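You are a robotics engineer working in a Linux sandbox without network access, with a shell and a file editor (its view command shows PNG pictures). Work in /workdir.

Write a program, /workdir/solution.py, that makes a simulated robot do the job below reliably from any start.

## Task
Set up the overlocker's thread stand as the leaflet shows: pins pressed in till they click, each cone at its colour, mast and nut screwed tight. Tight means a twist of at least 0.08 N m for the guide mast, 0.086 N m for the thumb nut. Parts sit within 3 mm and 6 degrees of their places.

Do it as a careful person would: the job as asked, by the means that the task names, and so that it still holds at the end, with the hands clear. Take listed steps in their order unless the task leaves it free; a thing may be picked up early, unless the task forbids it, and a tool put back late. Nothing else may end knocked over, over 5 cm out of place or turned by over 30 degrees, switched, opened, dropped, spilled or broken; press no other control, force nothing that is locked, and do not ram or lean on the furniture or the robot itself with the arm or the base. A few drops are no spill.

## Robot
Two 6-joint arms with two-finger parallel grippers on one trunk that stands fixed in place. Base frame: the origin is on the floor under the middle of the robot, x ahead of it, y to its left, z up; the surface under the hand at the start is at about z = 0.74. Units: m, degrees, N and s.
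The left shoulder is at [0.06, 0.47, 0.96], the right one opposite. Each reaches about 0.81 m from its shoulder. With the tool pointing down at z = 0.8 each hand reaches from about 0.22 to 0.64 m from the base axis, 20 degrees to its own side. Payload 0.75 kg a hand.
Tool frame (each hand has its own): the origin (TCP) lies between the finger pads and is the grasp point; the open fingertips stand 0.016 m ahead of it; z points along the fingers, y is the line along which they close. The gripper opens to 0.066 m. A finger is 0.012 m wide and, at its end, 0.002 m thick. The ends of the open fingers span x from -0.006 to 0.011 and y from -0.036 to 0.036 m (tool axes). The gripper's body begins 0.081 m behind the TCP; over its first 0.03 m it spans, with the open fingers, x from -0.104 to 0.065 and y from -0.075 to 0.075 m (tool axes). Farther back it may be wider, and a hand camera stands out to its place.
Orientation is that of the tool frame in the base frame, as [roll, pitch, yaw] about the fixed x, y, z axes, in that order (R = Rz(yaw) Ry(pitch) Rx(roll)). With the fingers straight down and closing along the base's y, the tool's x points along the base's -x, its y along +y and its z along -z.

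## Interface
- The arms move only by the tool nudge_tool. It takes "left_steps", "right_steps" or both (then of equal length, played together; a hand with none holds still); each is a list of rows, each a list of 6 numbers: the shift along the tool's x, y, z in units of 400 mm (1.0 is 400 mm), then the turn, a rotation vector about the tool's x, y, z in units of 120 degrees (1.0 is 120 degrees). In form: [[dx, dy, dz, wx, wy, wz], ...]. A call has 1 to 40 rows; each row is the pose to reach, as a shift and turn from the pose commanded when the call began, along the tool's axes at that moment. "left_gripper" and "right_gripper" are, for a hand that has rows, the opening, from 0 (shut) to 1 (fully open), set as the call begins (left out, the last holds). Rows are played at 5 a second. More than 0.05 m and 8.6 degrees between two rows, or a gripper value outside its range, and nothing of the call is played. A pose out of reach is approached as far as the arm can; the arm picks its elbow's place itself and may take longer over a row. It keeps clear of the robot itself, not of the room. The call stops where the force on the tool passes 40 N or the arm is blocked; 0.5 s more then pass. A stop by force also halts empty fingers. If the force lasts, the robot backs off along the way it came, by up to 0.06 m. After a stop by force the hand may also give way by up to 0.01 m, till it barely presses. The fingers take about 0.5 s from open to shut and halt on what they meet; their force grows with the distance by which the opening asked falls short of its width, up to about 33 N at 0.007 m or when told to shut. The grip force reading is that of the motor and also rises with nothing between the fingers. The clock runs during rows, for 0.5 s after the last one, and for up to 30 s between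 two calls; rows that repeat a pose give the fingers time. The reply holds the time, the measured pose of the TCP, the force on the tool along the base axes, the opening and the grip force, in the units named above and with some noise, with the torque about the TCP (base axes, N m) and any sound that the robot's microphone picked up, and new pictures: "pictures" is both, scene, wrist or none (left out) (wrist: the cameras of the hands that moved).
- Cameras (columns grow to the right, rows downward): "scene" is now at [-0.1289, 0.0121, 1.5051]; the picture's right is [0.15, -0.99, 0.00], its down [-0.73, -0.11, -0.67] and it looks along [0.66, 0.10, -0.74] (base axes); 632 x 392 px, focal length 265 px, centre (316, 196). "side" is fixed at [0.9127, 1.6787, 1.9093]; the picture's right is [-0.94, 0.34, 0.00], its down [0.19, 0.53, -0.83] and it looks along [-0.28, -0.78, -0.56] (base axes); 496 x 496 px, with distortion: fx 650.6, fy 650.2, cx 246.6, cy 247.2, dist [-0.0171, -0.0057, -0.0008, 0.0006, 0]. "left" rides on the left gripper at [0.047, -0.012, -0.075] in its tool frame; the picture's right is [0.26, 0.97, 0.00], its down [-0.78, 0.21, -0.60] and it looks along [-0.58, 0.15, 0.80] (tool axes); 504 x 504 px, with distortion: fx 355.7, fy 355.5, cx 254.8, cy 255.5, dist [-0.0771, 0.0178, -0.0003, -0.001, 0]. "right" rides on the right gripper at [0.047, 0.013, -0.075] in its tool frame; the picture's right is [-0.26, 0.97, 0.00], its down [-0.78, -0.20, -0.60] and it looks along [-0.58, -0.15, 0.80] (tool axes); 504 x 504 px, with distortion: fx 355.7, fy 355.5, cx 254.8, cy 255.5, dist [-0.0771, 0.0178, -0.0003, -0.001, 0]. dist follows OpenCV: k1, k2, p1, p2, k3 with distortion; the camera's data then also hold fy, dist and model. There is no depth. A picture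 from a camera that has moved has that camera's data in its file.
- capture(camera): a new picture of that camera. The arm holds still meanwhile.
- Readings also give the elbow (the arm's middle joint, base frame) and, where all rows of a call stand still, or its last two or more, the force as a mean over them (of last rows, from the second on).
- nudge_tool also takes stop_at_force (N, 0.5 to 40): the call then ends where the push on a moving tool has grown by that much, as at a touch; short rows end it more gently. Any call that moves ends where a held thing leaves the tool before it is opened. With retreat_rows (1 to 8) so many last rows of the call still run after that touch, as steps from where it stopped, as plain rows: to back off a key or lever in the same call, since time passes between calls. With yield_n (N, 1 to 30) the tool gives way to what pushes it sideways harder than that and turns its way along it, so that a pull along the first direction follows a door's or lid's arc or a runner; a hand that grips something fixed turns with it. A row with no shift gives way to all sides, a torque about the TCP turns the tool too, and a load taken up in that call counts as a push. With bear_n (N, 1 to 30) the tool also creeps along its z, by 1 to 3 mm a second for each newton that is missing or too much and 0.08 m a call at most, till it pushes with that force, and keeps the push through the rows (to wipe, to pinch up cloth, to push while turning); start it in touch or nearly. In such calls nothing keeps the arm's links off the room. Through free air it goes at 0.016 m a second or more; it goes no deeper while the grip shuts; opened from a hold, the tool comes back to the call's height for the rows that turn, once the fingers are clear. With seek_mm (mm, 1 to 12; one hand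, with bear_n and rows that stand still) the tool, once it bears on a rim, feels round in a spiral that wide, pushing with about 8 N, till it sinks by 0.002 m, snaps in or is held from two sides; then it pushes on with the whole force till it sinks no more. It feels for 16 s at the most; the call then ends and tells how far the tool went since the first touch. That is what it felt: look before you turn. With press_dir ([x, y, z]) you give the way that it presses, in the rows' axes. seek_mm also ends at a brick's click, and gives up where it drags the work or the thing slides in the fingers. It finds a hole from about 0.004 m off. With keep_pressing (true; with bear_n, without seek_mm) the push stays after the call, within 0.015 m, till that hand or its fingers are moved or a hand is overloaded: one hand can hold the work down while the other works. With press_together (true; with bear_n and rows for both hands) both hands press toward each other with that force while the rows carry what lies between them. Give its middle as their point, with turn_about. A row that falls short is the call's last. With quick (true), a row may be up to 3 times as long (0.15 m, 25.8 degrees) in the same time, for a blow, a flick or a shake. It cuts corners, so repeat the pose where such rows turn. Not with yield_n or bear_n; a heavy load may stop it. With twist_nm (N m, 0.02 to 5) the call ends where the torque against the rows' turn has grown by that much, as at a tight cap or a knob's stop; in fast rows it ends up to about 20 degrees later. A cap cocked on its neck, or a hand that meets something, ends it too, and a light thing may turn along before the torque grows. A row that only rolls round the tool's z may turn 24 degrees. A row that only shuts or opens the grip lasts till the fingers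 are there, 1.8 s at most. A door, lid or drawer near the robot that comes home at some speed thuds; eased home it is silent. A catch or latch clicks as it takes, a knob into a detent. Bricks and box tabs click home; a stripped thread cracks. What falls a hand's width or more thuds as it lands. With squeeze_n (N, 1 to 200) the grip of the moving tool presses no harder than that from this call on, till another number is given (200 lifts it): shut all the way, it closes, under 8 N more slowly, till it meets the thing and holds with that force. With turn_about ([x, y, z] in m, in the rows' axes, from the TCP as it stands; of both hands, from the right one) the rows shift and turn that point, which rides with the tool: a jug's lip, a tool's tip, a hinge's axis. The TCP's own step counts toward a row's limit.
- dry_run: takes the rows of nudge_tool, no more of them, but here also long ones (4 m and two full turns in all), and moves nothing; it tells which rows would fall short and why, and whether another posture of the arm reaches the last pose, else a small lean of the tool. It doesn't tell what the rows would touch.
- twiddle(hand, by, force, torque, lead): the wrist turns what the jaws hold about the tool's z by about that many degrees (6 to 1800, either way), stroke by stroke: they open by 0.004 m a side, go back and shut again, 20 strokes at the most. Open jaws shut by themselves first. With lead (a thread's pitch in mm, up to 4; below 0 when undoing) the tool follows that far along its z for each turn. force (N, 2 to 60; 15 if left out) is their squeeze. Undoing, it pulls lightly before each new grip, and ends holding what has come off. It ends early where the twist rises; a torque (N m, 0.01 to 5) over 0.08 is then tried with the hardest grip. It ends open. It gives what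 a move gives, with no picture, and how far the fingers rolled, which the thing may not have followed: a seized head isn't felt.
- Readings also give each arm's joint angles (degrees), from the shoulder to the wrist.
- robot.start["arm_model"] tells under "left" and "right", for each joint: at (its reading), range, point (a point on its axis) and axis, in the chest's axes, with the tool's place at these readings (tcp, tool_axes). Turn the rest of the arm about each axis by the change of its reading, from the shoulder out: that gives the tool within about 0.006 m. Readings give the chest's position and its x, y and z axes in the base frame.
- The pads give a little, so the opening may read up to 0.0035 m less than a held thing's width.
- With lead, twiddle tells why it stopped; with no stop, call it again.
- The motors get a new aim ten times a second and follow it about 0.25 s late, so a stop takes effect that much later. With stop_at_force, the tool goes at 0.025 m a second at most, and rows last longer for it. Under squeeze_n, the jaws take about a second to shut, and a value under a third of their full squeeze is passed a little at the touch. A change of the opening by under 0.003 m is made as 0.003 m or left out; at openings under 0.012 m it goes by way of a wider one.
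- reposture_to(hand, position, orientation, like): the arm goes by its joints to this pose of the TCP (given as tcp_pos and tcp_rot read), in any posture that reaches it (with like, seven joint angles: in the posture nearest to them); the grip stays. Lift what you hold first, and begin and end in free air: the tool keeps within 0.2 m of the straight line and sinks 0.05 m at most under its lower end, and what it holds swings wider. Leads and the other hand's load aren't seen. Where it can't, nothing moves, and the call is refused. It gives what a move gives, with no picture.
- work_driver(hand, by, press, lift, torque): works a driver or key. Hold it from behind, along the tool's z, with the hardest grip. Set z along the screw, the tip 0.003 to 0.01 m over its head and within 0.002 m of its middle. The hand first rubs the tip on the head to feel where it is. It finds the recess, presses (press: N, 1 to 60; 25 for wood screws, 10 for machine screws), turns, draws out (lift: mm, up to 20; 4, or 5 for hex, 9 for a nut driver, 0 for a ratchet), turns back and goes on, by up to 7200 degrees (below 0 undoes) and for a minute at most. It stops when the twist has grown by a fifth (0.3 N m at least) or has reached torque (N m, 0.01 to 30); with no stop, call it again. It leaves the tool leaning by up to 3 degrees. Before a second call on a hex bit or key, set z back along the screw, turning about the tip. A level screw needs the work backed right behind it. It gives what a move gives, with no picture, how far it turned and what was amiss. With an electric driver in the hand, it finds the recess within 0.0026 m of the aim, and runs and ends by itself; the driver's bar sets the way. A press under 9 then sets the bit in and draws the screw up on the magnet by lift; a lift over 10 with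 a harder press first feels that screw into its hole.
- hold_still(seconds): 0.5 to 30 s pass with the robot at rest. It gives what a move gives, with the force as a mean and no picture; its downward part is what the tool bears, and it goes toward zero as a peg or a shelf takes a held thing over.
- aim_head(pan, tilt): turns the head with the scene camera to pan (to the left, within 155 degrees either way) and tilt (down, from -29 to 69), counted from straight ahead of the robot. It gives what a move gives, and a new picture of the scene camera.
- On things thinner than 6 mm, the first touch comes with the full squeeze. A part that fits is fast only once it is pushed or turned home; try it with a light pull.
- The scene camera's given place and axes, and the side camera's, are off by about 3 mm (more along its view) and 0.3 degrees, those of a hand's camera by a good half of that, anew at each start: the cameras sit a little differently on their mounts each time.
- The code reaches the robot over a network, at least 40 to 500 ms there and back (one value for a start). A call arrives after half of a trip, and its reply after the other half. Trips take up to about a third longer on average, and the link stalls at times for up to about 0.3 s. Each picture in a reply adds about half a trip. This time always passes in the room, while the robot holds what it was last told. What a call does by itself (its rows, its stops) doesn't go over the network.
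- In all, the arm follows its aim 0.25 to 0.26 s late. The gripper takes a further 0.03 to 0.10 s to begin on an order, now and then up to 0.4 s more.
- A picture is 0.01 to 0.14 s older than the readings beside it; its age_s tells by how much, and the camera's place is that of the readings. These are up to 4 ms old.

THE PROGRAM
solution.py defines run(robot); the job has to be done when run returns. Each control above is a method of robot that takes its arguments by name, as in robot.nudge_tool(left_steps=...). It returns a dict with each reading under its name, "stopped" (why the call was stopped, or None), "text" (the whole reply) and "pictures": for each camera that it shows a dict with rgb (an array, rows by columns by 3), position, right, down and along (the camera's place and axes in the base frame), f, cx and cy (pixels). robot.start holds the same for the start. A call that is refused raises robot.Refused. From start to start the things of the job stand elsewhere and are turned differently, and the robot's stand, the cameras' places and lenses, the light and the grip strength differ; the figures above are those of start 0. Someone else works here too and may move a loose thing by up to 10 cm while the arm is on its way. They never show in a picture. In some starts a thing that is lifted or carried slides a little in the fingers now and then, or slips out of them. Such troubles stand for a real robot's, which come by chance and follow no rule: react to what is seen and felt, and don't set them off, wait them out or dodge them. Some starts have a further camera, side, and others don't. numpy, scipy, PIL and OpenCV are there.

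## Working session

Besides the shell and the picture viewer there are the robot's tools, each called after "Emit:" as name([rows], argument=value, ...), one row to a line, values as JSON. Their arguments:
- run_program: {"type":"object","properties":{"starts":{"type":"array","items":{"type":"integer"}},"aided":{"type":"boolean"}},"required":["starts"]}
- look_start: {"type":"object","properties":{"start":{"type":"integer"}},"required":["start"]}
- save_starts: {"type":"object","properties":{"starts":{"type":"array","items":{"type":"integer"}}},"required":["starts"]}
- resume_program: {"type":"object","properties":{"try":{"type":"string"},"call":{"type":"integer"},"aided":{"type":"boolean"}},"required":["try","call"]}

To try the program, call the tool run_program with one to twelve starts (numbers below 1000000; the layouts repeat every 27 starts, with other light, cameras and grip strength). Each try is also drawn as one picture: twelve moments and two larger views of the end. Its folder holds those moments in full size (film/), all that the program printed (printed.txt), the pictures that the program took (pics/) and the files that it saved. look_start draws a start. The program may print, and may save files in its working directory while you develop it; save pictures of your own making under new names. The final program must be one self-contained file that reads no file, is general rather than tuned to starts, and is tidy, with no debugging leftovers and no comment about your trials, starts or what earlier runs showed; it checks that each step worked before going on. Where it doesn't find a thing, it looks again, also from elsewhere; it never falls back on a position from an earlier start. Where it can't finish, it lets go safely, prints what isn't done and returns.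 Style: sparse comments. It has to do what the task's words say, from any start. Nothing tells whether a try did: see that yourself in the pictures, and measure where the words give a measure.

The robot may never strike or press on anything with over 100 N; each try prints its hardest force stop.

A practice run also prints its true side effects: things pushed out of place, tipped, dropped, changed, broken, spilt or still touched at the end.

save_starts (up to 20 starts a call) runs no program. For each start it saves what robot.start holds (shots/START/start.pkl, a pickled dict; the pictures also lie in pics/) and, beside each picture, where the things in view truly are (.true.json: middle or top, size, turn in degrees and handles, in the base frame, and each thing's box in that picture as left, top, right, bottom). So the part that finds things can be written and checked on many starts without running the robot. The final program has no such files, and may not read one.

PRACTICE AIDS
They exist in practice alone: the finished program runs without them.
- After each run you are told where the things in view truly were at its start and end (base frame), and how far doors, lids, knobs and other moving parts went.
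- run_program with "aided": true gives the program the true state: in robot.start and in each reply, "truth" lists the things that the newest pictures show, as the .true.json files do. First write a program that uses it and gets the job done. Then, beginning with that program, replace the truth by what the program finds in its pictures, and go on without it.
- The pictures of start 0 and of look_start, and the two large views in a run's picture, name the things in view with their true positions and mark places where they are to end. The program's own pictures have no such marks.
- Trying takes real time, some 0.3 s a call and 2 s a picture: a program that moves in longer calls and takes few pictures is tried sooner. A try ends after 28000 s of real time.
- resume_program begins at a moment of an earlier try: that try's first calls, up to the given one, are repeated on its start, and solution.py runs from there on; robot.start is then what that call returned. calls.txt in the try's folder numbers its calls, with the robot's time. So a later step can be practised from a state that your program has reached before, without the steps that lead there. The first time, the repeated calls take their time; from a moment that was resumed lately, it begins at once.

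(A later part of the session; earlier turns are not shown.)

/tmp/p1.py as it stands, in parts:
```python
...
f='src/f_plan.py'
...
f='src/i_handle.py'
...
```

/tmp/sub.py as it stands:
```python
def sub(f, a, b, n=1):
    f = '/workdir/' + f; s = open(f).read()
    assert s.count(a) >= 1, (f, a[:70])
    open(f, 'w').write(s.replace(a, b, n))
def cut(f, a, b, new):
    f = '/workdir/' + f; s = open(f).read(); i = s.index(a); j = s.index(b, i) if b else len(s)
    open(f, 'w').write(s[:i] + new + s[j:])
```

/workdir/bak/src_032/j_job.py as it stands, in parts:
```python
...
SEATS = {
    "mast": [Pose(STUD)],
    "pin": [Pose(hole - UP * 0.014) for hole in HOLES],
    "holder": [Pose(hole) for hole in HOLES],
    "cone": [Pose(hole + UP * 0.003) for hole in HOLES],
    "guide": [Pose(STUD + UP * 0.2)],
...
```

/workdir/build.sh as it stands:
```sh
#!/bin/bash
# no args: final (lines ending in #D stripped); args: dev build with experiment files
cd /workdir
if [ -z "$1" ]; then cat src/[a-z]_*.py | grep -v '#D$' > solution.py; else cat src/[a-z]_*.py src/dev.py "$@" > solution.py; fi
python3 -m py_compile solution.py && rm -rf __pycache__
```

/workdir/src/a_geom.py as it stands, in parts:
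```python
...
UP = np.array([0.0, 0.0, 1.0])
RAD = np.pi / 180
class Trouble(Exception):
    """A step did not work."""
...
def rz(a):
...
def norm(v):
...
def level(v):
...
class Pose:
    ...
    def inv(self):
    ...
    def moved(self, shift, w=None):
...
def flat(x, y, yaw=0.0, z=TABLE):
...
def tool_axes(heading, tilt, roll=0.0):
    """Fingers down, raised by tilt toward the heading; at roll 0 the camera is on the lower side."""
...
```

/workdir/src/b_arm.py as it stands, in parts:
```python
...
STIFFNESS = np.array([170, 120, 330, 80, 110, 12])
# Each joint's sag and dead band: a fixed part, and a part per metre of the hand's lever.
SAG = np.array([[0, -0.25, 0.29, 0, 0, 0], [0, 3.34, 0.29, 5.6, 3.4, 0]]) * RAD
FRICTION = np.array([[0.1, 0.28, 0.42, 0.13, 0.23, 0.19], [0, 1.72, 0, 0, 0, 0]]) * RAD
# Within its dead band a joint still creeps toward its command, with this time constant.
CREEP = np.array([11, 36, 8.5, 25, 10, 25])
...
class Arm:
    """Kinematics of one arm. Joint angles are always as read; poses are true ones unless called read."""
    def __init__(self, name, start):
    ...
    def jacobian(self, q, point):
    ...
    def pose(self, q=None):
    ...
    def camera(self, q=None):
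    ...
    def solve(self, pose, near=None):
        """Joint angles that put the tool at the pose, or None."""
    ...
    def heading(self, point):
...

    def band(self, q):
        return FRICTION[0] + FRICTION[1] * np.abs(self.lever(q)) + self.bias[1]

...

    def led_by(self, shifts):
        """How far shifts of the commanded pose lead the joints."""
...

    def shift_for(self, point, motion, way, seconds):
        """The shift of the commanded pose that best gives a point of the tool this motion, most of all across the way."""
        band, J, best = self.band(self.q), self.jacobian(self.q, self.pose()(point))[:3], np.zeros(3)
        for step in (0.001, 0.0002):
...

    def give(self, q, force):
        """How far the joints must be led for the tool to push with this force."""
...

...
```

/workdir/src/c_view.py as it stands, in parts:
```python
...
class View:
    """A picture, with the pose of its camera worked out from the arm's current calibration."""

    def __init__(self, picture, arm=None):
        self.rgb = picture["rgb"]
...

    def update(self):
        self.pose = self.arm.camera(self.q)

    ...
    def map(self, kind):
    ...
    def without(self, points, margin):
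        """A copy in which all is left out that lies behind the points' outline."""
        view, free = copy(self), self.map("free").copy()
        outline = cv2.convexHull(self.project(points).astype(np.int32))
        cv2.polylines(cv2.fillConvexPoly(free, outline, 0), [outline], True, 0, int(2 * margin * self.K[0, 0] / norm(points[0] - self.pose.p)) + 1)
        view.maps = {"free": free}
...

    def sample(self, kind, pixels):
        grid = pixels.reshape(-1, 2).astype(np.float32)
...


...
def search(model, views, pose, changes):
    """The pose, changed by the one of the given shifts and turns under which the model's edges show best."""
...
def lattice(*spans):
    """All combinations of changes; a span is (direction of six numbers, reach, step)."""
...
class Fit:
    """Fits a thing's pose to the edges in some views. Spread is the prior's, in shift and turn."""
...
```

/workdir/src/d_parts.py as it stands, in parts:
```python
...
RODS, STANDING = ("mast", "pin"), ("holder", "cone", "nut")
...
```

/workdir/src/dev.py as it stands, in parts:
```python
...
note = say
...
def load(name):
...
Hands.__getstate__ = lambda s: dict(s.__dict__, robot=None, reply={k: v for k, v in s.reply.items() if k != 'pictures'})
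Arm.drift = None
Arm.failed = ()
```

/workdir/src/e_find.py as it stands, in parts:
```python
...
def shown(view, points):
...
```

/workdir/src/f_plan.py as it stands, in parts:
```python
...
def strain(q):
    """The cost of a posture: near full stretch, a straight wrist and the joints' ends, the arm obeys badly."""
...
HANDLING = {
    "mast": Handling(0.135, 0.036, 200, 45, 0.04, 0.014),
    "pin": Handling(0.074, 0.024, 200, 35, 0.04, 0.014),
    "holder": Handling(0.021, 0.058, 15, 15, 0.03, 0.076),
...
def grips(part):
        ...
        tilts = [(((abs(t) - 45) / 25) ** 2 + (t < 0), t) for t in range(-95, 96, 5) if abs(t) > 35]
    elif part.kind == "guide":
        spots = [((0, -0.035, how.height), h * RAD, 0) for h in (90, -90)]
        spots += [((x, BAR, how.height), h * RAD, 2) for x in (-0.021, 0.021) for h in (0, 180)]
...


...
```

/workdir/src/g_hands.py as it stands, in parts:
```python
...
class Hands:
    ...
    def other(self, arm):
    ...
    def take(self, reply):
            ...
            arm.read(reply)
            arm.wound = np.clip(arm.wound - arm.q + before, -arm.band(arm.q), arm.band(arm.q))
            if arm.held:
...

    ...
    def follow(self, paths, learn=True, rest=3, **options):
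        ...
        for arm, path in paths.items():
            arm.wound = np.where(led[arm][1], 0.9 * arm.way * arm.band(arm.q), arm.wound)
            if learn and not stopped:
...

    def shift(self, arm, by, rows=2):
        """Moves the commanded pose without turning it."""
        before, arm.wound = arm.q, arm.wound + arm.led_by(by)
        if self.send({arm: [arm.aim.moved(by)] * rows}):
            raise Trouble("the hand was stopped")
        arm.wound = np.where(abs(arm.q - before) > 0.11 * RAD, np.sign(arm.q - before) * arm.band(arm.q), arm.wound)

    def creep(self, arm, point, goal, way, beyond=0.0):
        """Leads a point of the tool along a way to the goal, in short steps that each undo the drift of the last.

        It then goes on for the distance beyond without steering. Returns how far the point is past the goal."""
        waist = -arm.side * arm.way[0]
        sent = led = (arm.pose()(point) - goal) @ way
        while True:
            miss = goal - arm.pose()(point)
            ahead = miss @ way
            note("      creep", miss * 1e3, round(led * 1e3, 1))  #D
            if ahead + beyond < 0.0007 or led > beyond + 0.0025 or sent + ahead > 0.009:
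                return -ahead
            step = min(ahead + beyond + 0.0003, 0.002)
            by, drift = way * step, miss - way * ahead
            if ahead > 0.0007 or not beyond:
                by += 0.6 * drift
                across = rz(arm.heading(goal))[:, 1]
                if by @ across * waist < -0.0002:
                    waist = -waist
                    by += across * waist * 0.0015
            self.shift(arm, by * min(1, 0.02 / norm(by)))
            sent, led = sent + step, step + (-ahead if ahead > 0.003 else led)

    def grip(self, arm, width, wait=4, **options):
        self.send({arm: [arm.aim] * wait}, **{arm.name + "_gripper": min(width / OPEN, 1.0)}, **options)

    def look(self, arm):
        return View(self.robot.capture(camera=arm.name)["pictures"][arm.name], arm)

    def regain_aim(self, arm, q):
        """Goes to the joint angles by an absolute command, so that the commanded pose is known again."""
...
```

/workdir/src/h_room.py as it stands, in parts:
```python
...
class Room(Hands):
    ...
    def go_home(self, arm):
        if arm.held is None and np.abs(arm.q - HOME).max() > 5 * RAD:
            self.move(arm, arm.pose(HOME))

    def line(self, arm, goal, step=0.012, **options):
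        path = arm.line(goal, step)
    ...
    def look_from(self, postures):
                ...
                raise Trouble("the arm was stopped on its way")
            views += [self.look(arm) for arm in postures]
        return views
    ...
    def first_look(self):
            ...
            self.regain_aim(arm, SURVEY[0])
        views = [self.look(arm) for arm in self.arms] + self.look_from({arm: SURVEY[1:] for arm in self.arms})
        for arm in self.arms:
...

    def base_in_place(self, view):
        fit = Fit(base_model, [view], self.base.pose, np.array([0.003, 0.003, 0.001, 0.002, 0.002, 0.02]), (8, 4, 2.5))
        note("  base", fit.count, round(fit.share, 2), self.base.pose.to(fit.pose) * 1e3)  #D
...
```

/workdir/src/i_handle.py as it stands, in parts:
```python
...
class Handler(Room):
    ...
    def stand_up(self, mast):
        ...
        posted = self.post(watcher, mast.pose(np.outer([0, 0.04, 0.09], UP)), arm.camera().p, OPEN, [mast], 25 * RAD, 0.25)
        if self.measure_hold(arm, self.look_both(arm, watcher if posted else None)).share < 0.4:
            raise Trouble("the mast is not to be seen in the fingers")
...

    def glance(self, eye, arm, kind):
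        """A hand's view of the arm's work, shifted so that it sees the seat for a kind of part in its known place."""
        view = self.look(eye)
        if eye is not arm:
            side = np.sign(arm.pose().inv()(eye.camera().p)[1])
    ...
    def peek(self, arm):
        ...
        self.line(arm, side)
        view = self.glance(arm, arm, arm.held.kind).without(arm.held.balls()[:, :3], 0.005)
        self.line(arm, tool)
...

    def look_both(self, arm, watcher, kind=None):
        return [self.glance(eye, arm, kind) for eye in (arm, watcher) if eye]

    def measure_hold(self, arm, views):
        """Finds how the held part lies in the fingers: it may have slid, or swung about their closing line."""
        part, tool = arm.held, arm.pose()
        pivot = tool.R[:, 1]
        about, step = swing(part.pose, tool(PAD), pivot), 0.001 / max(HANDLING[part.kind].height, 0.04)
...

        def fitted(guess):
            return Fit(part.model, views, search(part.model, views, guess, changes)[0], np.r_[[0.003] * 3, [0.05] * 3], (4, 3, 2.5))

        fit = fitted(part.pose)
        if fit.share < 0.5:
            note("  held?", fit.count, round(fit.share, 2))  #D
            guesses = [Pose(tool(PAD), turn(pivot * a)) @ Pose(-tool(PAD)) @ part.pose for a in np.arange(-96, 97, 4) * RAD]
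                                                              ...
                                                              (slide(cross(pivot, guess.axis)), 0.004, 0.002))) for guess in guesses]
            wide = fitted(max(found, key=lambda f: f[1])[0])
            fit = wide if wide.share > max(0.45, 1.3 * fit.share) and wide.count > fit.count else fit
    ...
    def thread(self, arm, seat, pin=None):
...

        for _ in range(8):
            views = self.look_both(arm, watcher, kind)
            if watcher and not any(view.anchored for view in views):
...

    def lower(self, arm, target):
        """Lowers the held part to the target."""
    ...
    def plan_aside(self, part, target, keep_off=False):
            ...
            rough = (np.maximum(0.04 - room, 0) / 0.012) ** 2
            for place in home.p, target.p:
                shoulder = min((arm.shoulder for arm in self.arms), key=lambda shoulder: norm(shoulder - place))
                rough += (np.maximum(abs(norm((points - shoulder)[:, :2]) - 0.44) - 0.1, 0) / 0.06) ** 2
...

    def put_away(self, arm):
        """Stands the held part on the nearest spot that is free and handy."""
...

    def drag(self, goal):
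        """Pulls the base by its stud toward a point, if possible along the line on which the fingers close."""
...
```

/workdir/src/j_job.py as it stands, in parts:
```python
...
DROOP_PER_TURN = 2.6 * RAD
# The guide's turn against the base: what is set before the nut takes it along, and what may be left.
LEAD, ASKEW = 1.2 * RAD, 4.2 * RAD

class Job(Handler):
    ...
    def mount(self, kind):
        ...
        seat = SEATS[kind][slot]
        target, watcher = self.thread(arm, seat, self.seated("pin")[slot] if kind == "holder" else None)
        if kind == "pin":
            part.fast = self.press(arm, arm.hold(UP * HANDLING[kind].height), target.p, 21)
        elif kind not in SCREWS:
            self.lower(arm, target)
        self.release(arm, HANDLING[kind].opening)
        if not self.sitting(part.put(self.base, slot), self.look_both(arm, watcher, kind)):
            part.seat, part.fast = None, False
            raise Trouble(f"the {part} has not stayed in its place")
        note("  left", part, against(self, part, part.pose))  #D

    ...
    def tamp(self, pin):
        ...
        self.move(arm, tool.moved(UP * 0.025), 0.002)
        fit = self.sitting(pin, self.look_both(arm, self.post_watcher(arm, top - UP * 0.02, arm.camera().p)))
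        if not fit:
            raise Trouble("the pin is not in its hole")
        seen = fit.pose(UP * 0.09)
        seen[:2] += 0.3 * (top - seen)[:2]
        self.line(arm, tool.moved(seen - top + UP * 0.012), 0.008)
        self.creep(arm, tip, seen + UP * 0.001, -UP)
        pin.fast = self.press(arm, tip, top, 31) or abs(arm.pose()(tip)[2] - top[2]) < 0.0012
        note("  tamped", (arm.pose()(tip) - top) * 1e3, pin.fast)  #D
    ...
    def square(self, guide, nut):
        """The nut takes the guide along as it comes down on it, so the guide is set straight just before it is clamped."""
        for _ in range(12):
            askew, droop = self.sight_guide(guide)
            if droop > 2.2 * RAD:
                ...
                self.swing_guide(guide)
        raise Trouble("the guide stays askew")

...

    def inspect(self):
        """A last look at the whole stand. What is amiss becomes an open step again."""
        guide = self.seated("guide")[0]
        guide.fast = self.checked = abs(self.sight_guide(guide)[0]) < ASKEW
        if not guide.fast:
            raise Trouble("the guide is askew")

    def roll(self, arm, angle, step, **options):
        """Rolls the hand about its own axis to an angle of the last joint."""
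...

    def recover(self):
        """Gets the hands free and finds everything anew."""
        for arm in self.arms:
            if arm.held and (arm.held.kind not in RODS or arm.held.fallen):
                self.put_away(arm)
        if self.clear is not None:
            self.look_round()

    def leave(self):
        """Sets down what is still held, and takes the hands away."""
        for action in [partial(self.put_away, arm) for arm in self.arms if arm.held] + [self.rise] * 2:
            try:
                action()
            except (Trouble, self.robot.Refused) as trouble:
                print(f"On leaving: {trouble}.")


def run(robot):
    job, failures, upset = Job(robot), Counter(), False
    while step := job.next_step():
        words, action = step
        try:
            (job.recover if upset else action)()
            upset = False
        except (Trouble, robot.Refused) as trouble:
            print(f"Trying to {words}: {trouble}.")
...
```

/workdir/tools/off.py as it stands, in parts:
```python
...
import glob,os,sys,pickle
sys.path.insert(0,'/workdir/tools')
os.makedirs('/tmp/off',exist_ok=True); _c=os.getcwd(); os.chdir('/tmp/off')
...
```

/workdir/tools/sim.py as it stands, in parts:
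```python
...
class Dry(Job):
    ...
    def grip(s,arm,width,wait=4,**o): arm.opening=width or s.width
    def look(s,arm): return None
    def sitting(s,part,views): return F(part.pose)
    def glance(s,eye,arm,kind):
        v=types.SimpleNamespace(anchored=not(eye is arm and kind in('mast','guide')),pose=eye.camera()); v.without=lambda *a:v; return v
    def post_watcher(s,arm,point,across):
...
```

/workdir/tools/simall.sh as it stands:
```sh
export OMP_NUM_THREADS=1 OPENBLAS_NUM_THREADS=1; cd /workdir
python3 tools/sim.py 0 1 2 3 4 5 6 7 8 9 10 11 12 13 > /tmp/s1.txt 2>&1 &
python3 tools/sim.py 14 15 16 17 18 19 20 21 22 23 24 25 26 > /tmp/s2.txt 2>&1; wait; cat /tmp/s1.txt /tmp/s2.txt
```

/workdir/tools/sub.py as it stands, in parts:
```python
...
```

```bash
cd /workdir; cp -r src bak/src_051
cat > /tmp/ed1.py <<'E'
import sys; sys.path.insert(0,'/workdir/tools')
from sub import *
# ---- arm
sub('src/b_arm.py','''# Each joint's sag and dead band: a fixed part, and a part per metre of the hand's lever.
''','''# Each joint's sag, its lag after a move and its dead band: a fixed part, and a part per metre of the hand's lever.
''')
sub('src/b_arm.py','''# Within its dead band''','''DEAD_BAND = np.array([[0.14, 0.4, 0.5, 0.13, 0.22, 0.19], [0, 1.8, 0, 0, 0, 0]]) * RAD
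# Within its dead band''')
cut('src/b_arm.py','    def band(self, q):','    def led_by','''    def band(self):
        return DEAD_BAND[0] + DEAD_BAND[1] * np.abs(self.lever(self.q))

    def lag(self, q, way):
        """How far the joints rest from their command, having last moved the given way."""
        lever = self.lever(q)
        return SAG[0] + SAG[1] * lever + self.bias[0] - way * (FRICTION[0] + FRICTION[1] * np.abs(lever) + self.bias[1])

''')
cut('src/b_arm.py','''        band, J, best = self.band(self.q)''','    def give','''        band, J, best = self.band(), self.jacobian(self.q, self.pose()(point))[:3], np.zeros(3)
        for step in (0.001, 0.0002):
            shifts = best + lattice((X, 8 * step, step), (Y, 8 * step, step), (Z, 8 * step, step))[:, :3]
            led = self.wound + self.led_by(shifts)
            miss = (led - np.clip(led, -band, band) * np.exp(-seconds / CREEP)) @ J.T - motion
            jerk = np.clip((abs(led) - band) / (0.15 * RAD) + 0.7, 0, 1) @ (0.04 * RAD * norm(J.T)) ** 2
            best = shifts[np.argmin(norm(miss) ** 2 - 0.7 * (miss @ way) ** 2 + 0.002 * norm(shifts) ** 2 + jerk)]
        return best

''')
# ---- hands
sub('src/g_hands.py','np.clip(arm.wound - arm.q + before, -arm.band(arm.q), arm.band(arm.q))','np.clip(arm.wound - arm.q + before, -arm.band(), arm.band())')
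sub('src/g_hands.py','0.9 * arm.way * arm.band(arm.q)','0.9 * arm.way * arm.band()')
cut('src/g_hands.py','    def shift(self','    def grip(','''    def shift(self, arm, by, rows=2):
        """Moves the commanded pose without turning it. How the joints follow shows how far they are wound up."""
        before, arm.wound = arm.q, arm.wound + arm.led_by(by)
        if self.send({arm: [arm.aim.moved(by)] * rows}):
            raise Trouble("the hand was stopped")
        seen = np.clip((arm.q - before) / np.expm1((0.5 + 0.2 * rows) / CREEP), -arm.band(), arm.band())
        arm.wound += (seen - arm.wound) * np.where(abs(arm.q - before) > 0.11 * RAD, 1, 0.5 * (rows > 2))

    def creep(self, arm, point, goal, way, beyond=0.0, fine=False):
        """Leads a point of the tool along a way to the goal and the distance beyond, in steps that each undo the drift of the last.

        It ends early where the point is held up. Returns how far the point is past the goal."""
        owed, patience = 0, 5
        for _ in range(40):
            miss = goal - arm.pose()(point)
            ahead = miss @ way
            drift = miss - way * ahead
            note("      creep", miss * 1e3, round(owed * 1e3, 1), arm.force)  #D
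            if ahead + beyond < 0.0005 or owed > 0.004 + max(ahead, 0) or owed > 0.0012 and -arm.force @ way > 9:
                break
            step, rows = min(ahead + beyond, np.clip(0.5 * (ahead - 0.002), 0.002, 0.003)), 2
            if fine and -0.0015 < ahead < 0.0045:
                step, rows = 0.0009, 14
                if patience and 0.0008 < ahead < 0.002 and norm(drift) > 0.0003:
                    step, patience = 0, patience - 1
            self.shift(arm, arm.shift_for(point, 0.9 * drift + way * step, way, 0.5 + 0.2 * rows), rows)
            owed = max(0.9 * owed + step - ahead + (goal - arm.pose()(point)) @ way, 0)
        return (arm.pose()(point) - goal) @ way

''')
cut('src/g_hands.py','    def look(self','    def regain_aim','''    def look(self, *arms):
        """Views from the hands' cameras, with the readings of the same moment."""
        self.send({arm: [arm.aim] for arm in arms}, pictures="wrist")
        return [View(self.reply["pictures"][arm.name], arm, self.other(arm)) for arm in arms]

''')
# ---- view
cut('src/c_view.py','    def __init__(self, picture','    def update','''    def __init__(self, picture, arm, other):
        self.rgb = picture["rgb"]
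        self.K = np.array([[picture["f"], 0, picture["cx"]], [0, picture.get("fy", picture["f"]), picture["cy"]], [0, 0, 1]])
        self.dist = np.array(picture.get("dist", np.zeros(5)), float)
        self.arm, self.q, self.opening = arm, arm.q.copy(), arm.opening
        self.tools = {hand: hand.pose() for hand in (arm, other)}
        self.maps, self.anchored = {}, False
        self.update()

''')
sub('src/c_view.py','''    def sample(self''','''    def carried(self, arm):
        """A copy that has moved with an arm's tool since the picture was taken, and so shows its load where it is now."""
        view = self.without(np.zeros((0, 3)), 0)
        view.pose = arm.pose() @ self.tools[arm].inv() @ self.pose
        return view

    def sample(self''')
sub('src/c_view.py','''        view = self.without(np.zeros((0, 3)), 0)
        view.pose''','''        self.map("free")
        view = copy(self)
        view.pose''')
# ---- room
sub('src/h_room.py','views += [self.look(arm) for arm in postures]','views += self.look(*postures)')
sub('src/h_room.py','views = [self.look(arm) for arm in self.arms] + ','views = self.look(*self.arms) + ')
sub('src/h_room.py','''    def base_in_place(self, view):
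        fit = Fit(base_model, [view], ''','''    def base_in_place(self, views):
        fit = Fit(base_model, views, ''')
sub('src/h_room.py','''        if arm.held is None and np.abs(arm.q - HOME).max() > 5 * RAD:
            self.move(arm, arm.pose(HOME))
''','''        home, tool = arm.pose(HOME), arm.pose()
        if arm.held:
            self.move(arm, Pose(home.p, rz(arm.heading(home.p) - np.arctan2(*tool.R[::-1, 1][1:]) + np.pi / 2) @ tool.R))
        elif np.abs(arm.q - HOME).max() > 5 * RAD:
            self.move(arm, home)
''')
E
python3 /tmp/ed1.py; cat > /tmp/h.py <<'E'
import sys; sys.path.insert(0,'/workdir/tools')
from off import *
st=pickle.load(open('/workdir/shots/0/start.pkl','rb'))
for n in ('left','right'):
    a=Arm(n,st); print(a.pose(HOME).p, a.pose(HOME).R, a.heading(a.pose(HOME).p)/RAD)
    for t in (-35,-15,0,25,45,55,75):
        for z in (a.pose(HOME).p[2],1.05):
          for r in (.34,.4,.45):
            p=a.shoulder*[1,1,0]+rz(a.heading(a.pose(HOME).p))[:,0]*r+UP*z
            q=a.solve(Pose(p,tool_axes(a.heading(p),t*RAD))); print(t,round(z,2),r,None if q is None else round(strain(q),1),end=' | ')
        print()
E
python3 /tmp/h.py; grep -n "self.look(" src/*.py
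```

```text
[0.27 0.43 1.12] [[-0.95  0.17  0.25]
 [ 0.17  0.98 -0.04]
 [-0.26  0.   -0.97]] -9.99999999999999
-35 1.12 0.34 None | -35 1.12 0.4 None | -35 1.12 0.45 None | -35 1.05 0.34 None | -35 1.05 0.4 None | -35 1.05 0.45 None | 
-15 1.12 0.34 None | -15 1.12 0.4 None | -15 1.12 0.45 None | -15 1.05 0.34 0.0 | -15 1.05 0.4 0.0 | -15 1.05 0.45 4.9 | 
0 1.12 0.34 0.0 | 0 1.12 0.4 0.0 | 0 1.12 0.45 3.3 | 0 1.05 0.34 0.0 | 0 1.05 0.4 0.0 | 0 1.05 0.45 0.0 | 
25 1.12 0.34 0.0 | 25 1.12 0.4 0.0 | 25 1.12 0.45 0.0 | 25 1.05 0.34 0.0 | 25 1.05 0.4 0.0 | 25 1.05 0.45 0.0 | 
45 1.12 0.34 0.0 | 45 1.12 0.4 0.0 | 45 1.12 0.45 0.0 | 45 1.05 0.34 0.0 | 45 1.05 0.4 0.0 | 45 1.05 0.45 0.0 | 
55 1.12 0.34 0.0 | 55 1.12 0.4 0.0 | 55 1.12 0.45 0.0 | 55 1.05 0.34 1.8 | 55 1.05 0.4 3.0 | 55 1.05 0.45 3.4 | 
75 1.12 0.34 9.9 | 75 1.12 0.4 None | 75 1.12 0.45 None | 75 1.05 0.34 None | 75 1.05 0.4 None | 75 1.05 0.45 None | 
[ 0.27 -0.43  1.12] [[-0.95 -0.17  0.25]
 [-0.17  0.98  0.04]
 [-0.26  0.   -0.97]] 9.99999999999999
-35 1.12 0.34 None | -35 1.12 0.4 None | -35 1.12 0.45 None | -35 1.05 0.34 None | -35 1.05 0.4 None | -35 1.05 0.45 None | 
-15 1.12 0.34 None | -15 1.12 0.4 None | -15 1.12 0.45 None | -15 1.05 0.34 0.0 | -15 1.05 0.4 0.0 | -15 1.05 0.45 4.9 | 
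0 1.12 0.34 0.0 | 0 1.12 0.4 0.0 | 0 1.12 0.45 3.3 | 0 1.05 0.34 0.0 | 0 1.05 0.4 0.0 | 0 1.05 0.45 0.0 | 
25 1.12 0.34 0.0 | 25 1.12 0.4 0.0 | 25 1.12 0.45 0.0 | 25 1.05 0.34 0.0 | 25 1.05 0.4 0.0 | 25 1.05 0.45 0.0 | 
45 1.12 0.34 0.0 | 45 1.12 0.4 0.0 | 45 1.12 0.45 0.0 | 45 1.05 0.34 0.0 | 45 1.05 0.4 0.0 | 45 1.05 0.45 0.0 | 
55 1.12 0.34 0.0 | 55 1.12 0.4 0.0 | 55 1.12 0.45 0.0 | 55 1.05 0.34 1.8 | 55 1.05 0.4 3.0 | 55 1.05 0.45 3.4 | 
75 1.12 0.34 9.9 | 75 1.12 0.4 None | 75 1.12 0.45 None | 75 1.05 0.34 None | 75 1.05 0.4 None | 75 1.05 0.45 None | 
src/h_room.py:87:            views += self.look(*postures)
src/h_room.py:138:        views = self.look(*self.arms) + self.look_from({arm: SURVEY[1:] for arm in self.arms})
src/i_handle.py:44:                views.append(self.look(arm))
src/i_handle.py:46:        views.append(self.look(arm))
src/i_handle.py:112:        view = self.look(eye)
src/i_handle.py:282:            self.measure_hold(arm, self.look_both(arm, watcher) if watcher else [self.look(arm)])
src/i_handle.py:323:        if not self.base_in_place(self.look(arm)):
src/j_job.py:136:            stops and self.look(arm) and note("    ", against(self, part, part.pose), [(t["name"][-4:], t["yaw"], t["tilt"]) for t in self.robot.truth if t["name"] in ("guide mast", "thumb nut", "thread guide")])  #D
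src/j_job.py:155:                fit = self.fit_guide(guide, [self.look(arm)])
```

```bash
cd /workdir; cat > /tmp/ed2.py <<'E'
import sys; sys.path.insert(0,'/workdir/tools')
from sub import *
cut('src/h_room.py','        home, tool = arm.pose(HOME), arm.pose()','    def line(','''        if arm.held is None and np.abs(arm.q - HOME).max() > 5 * RAD:
            self.move(arm, arm.pose(HOME))

''')
H='src/i_handle.py'
sub(H,'views.append(self.look(arm))','views += self.look(arm)',2)
cut(H,'    def glance(self','        if eye is not arm:','''    def anchor(self, view, arm, kind):
        """A hand's view of the arm's work, shifted so that it sees the seat for a kind of part in its known place."""
        eye = view.arm
''')
sub(H,'view = self.glance(arm, arm, arm.held.kind).without(','view = self.glance(arm, [arm], arm.held.kind)[0].without(')
cut(H,'    def look_both','    def measure_hold','''    def glance(self, arm, eyes, kind=None):
        return [self.anchor(view, arm, kind) for view in self.look(*filter(None, eyes))]

''')
sub(H,'self.look_both(arm, watcher if posted else None)','self.glance(arm, [arm, posted and watcher])')
sub(H,'''        part, tool = arm.held, arm.pose()
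        pivot =''','''        part, tool, views = arm.held, arm.pose(), [view.carried(arm) for view in views]
        pivot =''')
cut(H,'        def fitted(guess):','        if fit.share < 0.5:','''        def fitted(guess):
            return Fit(part.model, views, guess, np.r_[[0.003] * 3, [0.05] * 3], (4, 3, 2.5))

        fit, moved = fitted(part.pose), fitted(search(part.model, views, part.pose, changes)[0])
        fit = moved if moved.count > 1.04 * fit.count else fit
''')
sub(H,'wide = fitted(max(found, key=lambda f: f[1])[0])','wide = fitted(search(part.model, views, max(found, key=lambda f: f[1])[0], changes)[0])')
cut(H,'        for _ in range(8):\n            views = self.look_both','    def lower(','''        for _ in range(7):
            views = self.glance(arm, [arm, watcher], kind)
            if watcher and not any(view.anchored for view in views):
                raise Trouble(f"the place of the {part} is not where it was")
            self.measure_hold(arm, views)
            if part.pose.lean > 15 * RAD:
                raise Trouble(f"the {part} has swung in the fingers")
            if part.pose.lean > 4 * RAD:
                over(0.022)
                continue
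            if pin:
                entry.p = self.measure_lean(arm, pin, views)(UP * 0.09)
            elif kind == "guide" and not views[0].anchored:
                self.peek(arm)
                self.measure_hold(arm, views := self.glance(arm, [arm, watcher], kind))
            blind = kind == "mast" or kind == "pin" and not shown(views[0], part.pose.p)
            if watcher and (blind or tries) and self.post_watcher(arm, entry.p, views[1].pose.p):
                views += self.glance(arm, [watcher], kind)
                if blind and level(views[1].pose.p - entry.p) @ level(views[2].pose.p - entry.p) < 0.8:
                    del views[0]
                self.measure_hold(arm, views)
            over(0.012)
            if self.enter(arm, watcher, entry.p + rz(2.4 * tries) @ [0.001 * (tries > 1), 0, 0]):
                return target, watcher
            tries += 1
            self.hover(arm, entry.p)
        raise Trouble(f"the {part} won't go into its place")

    def hover(self, arm, entry):
        """Lifts the held part straight up till it is clear of the entry."""
        self.line(arm, arm.pose().moved(UP * (entry[2] + 0.022 - arm.held.pose.p[2])), 0.008)

    def enter(self, arm, watcher, entry):
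        """Feels whether the held part's foot gets past the entry, then looks that it has not just given way in the fingers."""
        part = arm.held
        depth = self.creep(arm, arm.hold.p, entry, -UP, 0.004, part.kind != "cone")
        note("  try", (part.pose.p - entry) * 1e3, arm.force)  #D
        if not 0.0027 < depth < 0.011:
            return False
        if part.kind in ("pin", "cone"):
            return True
        self.shift(arm, UP * (depth - min(HANDLING[part.kind].drop - 0.005, 0.009)), 3)
        self.measure_hold(arm, self.glance(arm, [arm, watcher], part.kind))
        note("  in", (part.pose.p - entry) * 1e3, arm.force)  #D
        return entry[2] - part.pose.p[2] > 0.0035

''')
sub(H,'self.look_both(arm, watcher) if watcher else [self.look(arm)]','self.glance(arm, [arm, watcher]) if watcher else self.look(arm)')
J='src/j_job.py'
cut(J,'''        target, watcher = self.thread(arm''','''        self.release(arm, HANDLING[kind].opening)''','''        target, watcher = self.thread(arm, seat, self.seated("pin")[slot] if kind == "holder" else None)
        if kind == "pin":
            part.fast = self.press(arm, arm.hold(UP * HANDLING[kind].height), target.p, 21)
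            if not part.fast:
                self.measure_hold(arm, self.glance(arm, [arm, watcher]))
                if part.pose.p[2] > target.p[2] + 0.007 or part.pose.lean > 4 * RAD:
                    raise Trouble("the pin has jammed")
        elif kind not in SCREWS:
            self.lower(arm, target)
''')
sub(J,'self.look_both(arm, watcher, kind)','self.glance(arm, [arm, watcher], kind)')
sub(J,'self.look_both(arm, self.post_watcher(arm, top - UP * 0.02, arm.camera().p))','self.glance(arm, [arm, self.post_watcher(arm, top - UP * 0.02, arm.camera().p)])')
sub(J,'self.fit_guide(guide, [self.look(arm)])','self.fit_guide(guide, self.look(arm))')
cut(J,'        for _ in range(12):\n            askew','        raise Trouble("the guide stays askew")','''        for _ in range(16):
            askew, droop = self.sight_guide(guide)
            if not nut.fast and abs(askew - LEAD) > (10 if droop > 2.2 * RAD else 1.5) * RAD:
                self.swing_guide(guide)
            elif not nut.fast and droop > 2.2 * RAD:
                self.screw(nut, 2 * np.pi * np.clip(droop / DROOP_PER_TURN - 0.7, 0.25, 1.65))
            else:
                guide.fast = True
                return
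''')
cut(J,'    def inspect(self','    def roll(','''    def inspect(self):
        """A last look at the guide, which the nut may have taken along."""
        if abs(self.sight_guide(self.seated("guide")[0])[0]) > 6 * RAD:
            print("Not done: the guide is clamped askew.")
        self.checked = True

''')
sub(J,'''# The guide's turn against the base: what is set before the nut takes it along, and what may be left.
LEAD, ASKEW = 1.2 * RAD, 4.2 * RAD''','''# How far the guide is set ahead, since the tightening nut takes it along.
LEAD = 1.2 * RAD''')
cut(J,'    def recover(self','def run(robot)','''    def recover(self):
        """Gets the hands free and finds everything anew. An upright rod stays in the hand."""
        self.rise()
        for arm in self.arms:
            if part := arm.held:
                entry = (self.base.pose @ SEATS[part.kind][part.slot or 0])(UP * HANDLING[part.kind].drop)
                if norm((entry - part.pose.p)[:2]) < 0.015 and part.pose.p[2] < entry[2] + 0.015:
                    self.hover(arm, entry)
                if part.kind in RODS and part.slot is not None and not part.fallen:
                    self.bring(arm, Pose((0.42, 0.38 * arm.side, 0.92)), 0.01)
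                    return self.find_base()
                self.put_away(arm)
        if self.clear is not None:
            self.look_round()

    def leave(self):
        """Sets down what is still held, and takes the hands away."""
        for action in [partial(self.put_away, arm) for arm in self.arms if arm.held] + [self.rise] * 2:
            try:
                action()
            except (Trouble, self.robot.Refused) as trouble:
                print(f"On leaving: {trouble}.")


''')
cut(H,'    def put_away(self','    def drag(','''    def nearest_spot(self, arm):
        """The nearest spot for the held part that is free and handy, or None."""
        part, options = arm.held, []
        space, (points, room) = self.space(arm, alone=True), self.spots(part, part.pose.yaw)
        rough = 10 * norm(points - part.pose.p) + (np.maximum(0.05 - room, 0) / 0.015) ** 2
        rough += 30 * np.maximum(norm((points - arm.shoulder)[:, :2]) - 0.56, 0)
        if part.kind in RODS:
            rough += 30 * np.maximum(norm(points - self.other(arm).shoulder) - 0.85, 0)
        for k in np.argsort(rough)[:400:8]:
            spot = Pose(points[k], rz(part.pose.yaw))
            options.append((rough[k] + best_turn(space, part.kind, arm.hold.inv(), spot, 0.025)[0], spot))
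        cost, spot = min(options, key=first, default=(np.inf, None))
        note("put away", part, round(cost, 1), spot and spot.p)  #D
        return spot if cost < np.inf else None

    def put_away(self, arm):
        """Stands the held part on the table. One that has swung too far for that is laid down as it hangs."""
        self.go_home(self.other(arm))
        if spot := self.nearest_spot(arm):
            return self.put_down(arm, spot)
        balls = arm.held.balls()
        arm.hold = arm.pose().inv() @ flat(*balls[:, :2].mean(0), arm.held.pose.yaw, (balls[:, 2] - balls[:, 3]).min())
        if not (spot := self.nearest_spot(arm)):
            raise Trouble(f"there is no free spot for the {arm.held}")
        self.lower(arm, self.bring(arm, spot, 0.025))
        self.release(arm, HANDLING[arm.held.kind].opening)

''')
sub(H,'''            for place in home.p, target.p:
                shoulder''','''            rough += (np.maximum(np.min([norm((points - arm.shoulder)[:, :2]) for arm in self.arms], 0) - 0.56, 0) / 0.02) ** 2
            for place in home.p, target.p:
                shoulder''')
sub('src/f_plan.py','''    elif part.kind == "guide":
        spots''','''    elif part.kind == "holder":
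        spots.append((UP * 0.029, 0.0, 4))
        tilts += [(8, 60), (10, 65)]
    elif part.kind == "guide":
        spots''')
E
python3 /tmp/ed2.py; grep -n "look_both\|ASKEW\|\.band(" src/*.py; ./build.sh tools/j1.py; grep -n "def room" -A25 tools/rooms.py
```

```text
src/b_arm.py:168:        band, J, best = self.band(), self.jacobian(self.q, self.pose()(point))[:3], np.zeros(3)
src/g_hands.py:20:            arm.wound = np.clip(arm.wound - arm.q + before, -arm.band(), arm.band())
src/g_hands.py:53:            arm.wound = np.where(led[arm][1], 0.9 * arm.way * arm.band(), arm.wound)
src/g_hands.py:63:        seen = np.clip((arm.q - before) / np.expm1((0.5 + 0.2 * rows) / CREEP), -arm.band(), arm.band())
5:def room(s):
6-    fs=sorted(f for f in glob.glob('/workdir/runs/*/ck_look.pkl') if int(f.split('_start')[1].split('/')[0])%27==s and f>'/workdir/runs/027')
7-    if fs or os.path.exists(f'/tmp/room{s}.pkl'):
8-        r=load(fs[-1] if fs else f'/tmp/room{s}.pkl'); r.__class__=Job
9-        for a in r.arms: a.q=HOME.copy()
10-        r.real=True; return r
11-    class R_: start=pickle.load(open(f'/workdir/shots/{s}/start.pkl','rb'))
12-    r=Job(R_); r.real=False; cols=list(COLOURS); np.random.default_rng(s).shuffle(cols)
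13-    for a in r.arms: a.q=HOME.copy()
14-    r.clear=(GRID[...,0]>0.18)&(GRID[...,0]<0.68); fixed=[]
15-    for t in truth(s):
16-        k=KIND[t['name']]; P=flat(*t['centre'][:2],t['yaw']*RAD,t['foot_top_z'][0])
17-        if k=='base': r.base=Part(k,P); continue
18-        if k=='guide': P=P@Pose((0,0.027,t['centre'][2]-0.006-P.p[2]))
19-        p=Part(k,P,cols.pop() if k=='cone' else None); r.parts.append(p)
20-        if k in('pin','mast'):
21-            r.clear&=norm((GRID-P.p)[...,:2])>0.038; fixed.append(np.c_[circle(P.p*[1,1,0]+UP*(TABLE+.014),.022,8)[:,:3],np.full(8,.014)])
22-        if k=='guide':
23-            for b in p.balls(): r.clear&=norm((GRID-b[:3])[...,:2])>0.016
24-    r.fixed=np.vstack(fixed); return r
25-def draw(r,poses=(),way=(),S=2.2,txt=''):
26-    im=cv2.resize(np.dstack([r.clear*220]*3).astype(np.uint8),None,fx=S,fy=S,interpolation=cv2.INTER_NEAREST)
27-    def px(p): return ((np.array(p)[...,:2]-GRID[0,0,:2])/CELL*S)[...,::-1].round().astype(np.int32)
28-    box=np.array([(-.15,-.06,0),(.15,-.06,0),(.15,.06,0),(-.15,.06,0)])
29-    for P,c in [(r.base.pose,(0,0,0))]+[(P,(255,0,0)) for P in poses[-1:]]:
30-        cv2.polylines(im,[px(P(box))],True,c,1); cv2.circle(im,tuple(px(P(STUD)).tolist()),3,c,-1)
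```

```bash
cd /workdir; cat > /tmp/ed3.py <<'E'
import sys; sys.path.insert(0,'/workdir/tools')
from sub import *
sub('src/j_job.py','''        seen = fit.pose(UP * 0.09)
''','''        seen = fit.pose(UP * 0.09)
        home = norm(seen - top) < 0.004
''')
sub('src/j_job.py','or abs(arm.pose()(tip)[2] - top[2]) < 0.0012','or home and abs(arm.pose()(tip)[2] - top[2]) < 0.0012')
S='tools/sim.py'
sub(S,"    def look(s,arm): return None\n","""    def look(s,*arms): return [types.SimpleNamespace(arm=a) for a in arms]
    def creep(s,arm,point,goal,way,beyond=0,fine=False): s.shift(arm,goal+way*beyond-arm.pose()(point)); return beyond
""")
sub(S,"    def glance(s,eye,arm,kind):\n","    def anchor(s,view,arm,kind):\n        eye=view.arm\n")
sub('src/dev.py',"Arm.drift = None","Arm.drift = None\nArm.wound = np.zeros(6)")
E
python3 /tmp/ed3.py; cat > tools/j2.py <<'E'
def main(robot):
    J = Job(robot) if not robot.start['clock'] > 1 else resume(robot)
    loop(J, until=lambda w: 'holder' in w); judge(J)
E
./build.sh tools/j2.py; timeout 550 python3 tools/sim.py 0 17 3
```

```text
0 0.49/0.71 D0l6cm m1l35/88/75 p1l25/118 p1l25/101 p1l25/101 p0l25/90 h2l15 h2l5 h1l25 h1l15 cinf Ac0r25 c0l15 c3r45 c1r35 c0r25 g0l1/69 n6l45/86 S1l1   38s
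17 0.49/0.59 Ah2r15 D0l9cm m1l35/99/60 p2l35/82 p1l35/98 p1l25/88 p1l25/82 h6l5 h5l5 h9 Ah3r25 h0l5 h3r35 cinf Ac2r15 c0l25 c6r55 c1r25 c0r15 g1l10/85 n1r35/86 S1r20   75s
3 0.56/0.60 Ah0r15 Ah0r5 D7l14cm m1l35/91/75 p4l55/88 p1l35/93 p1l35/88 p0l35/98 h3r25 h9 Ah4r15 h2l35 h2r15 h0r15 c2r35 c1r15 c5r35 c0r25 g3l25/94 n1r35/89 S1r20   72s
```

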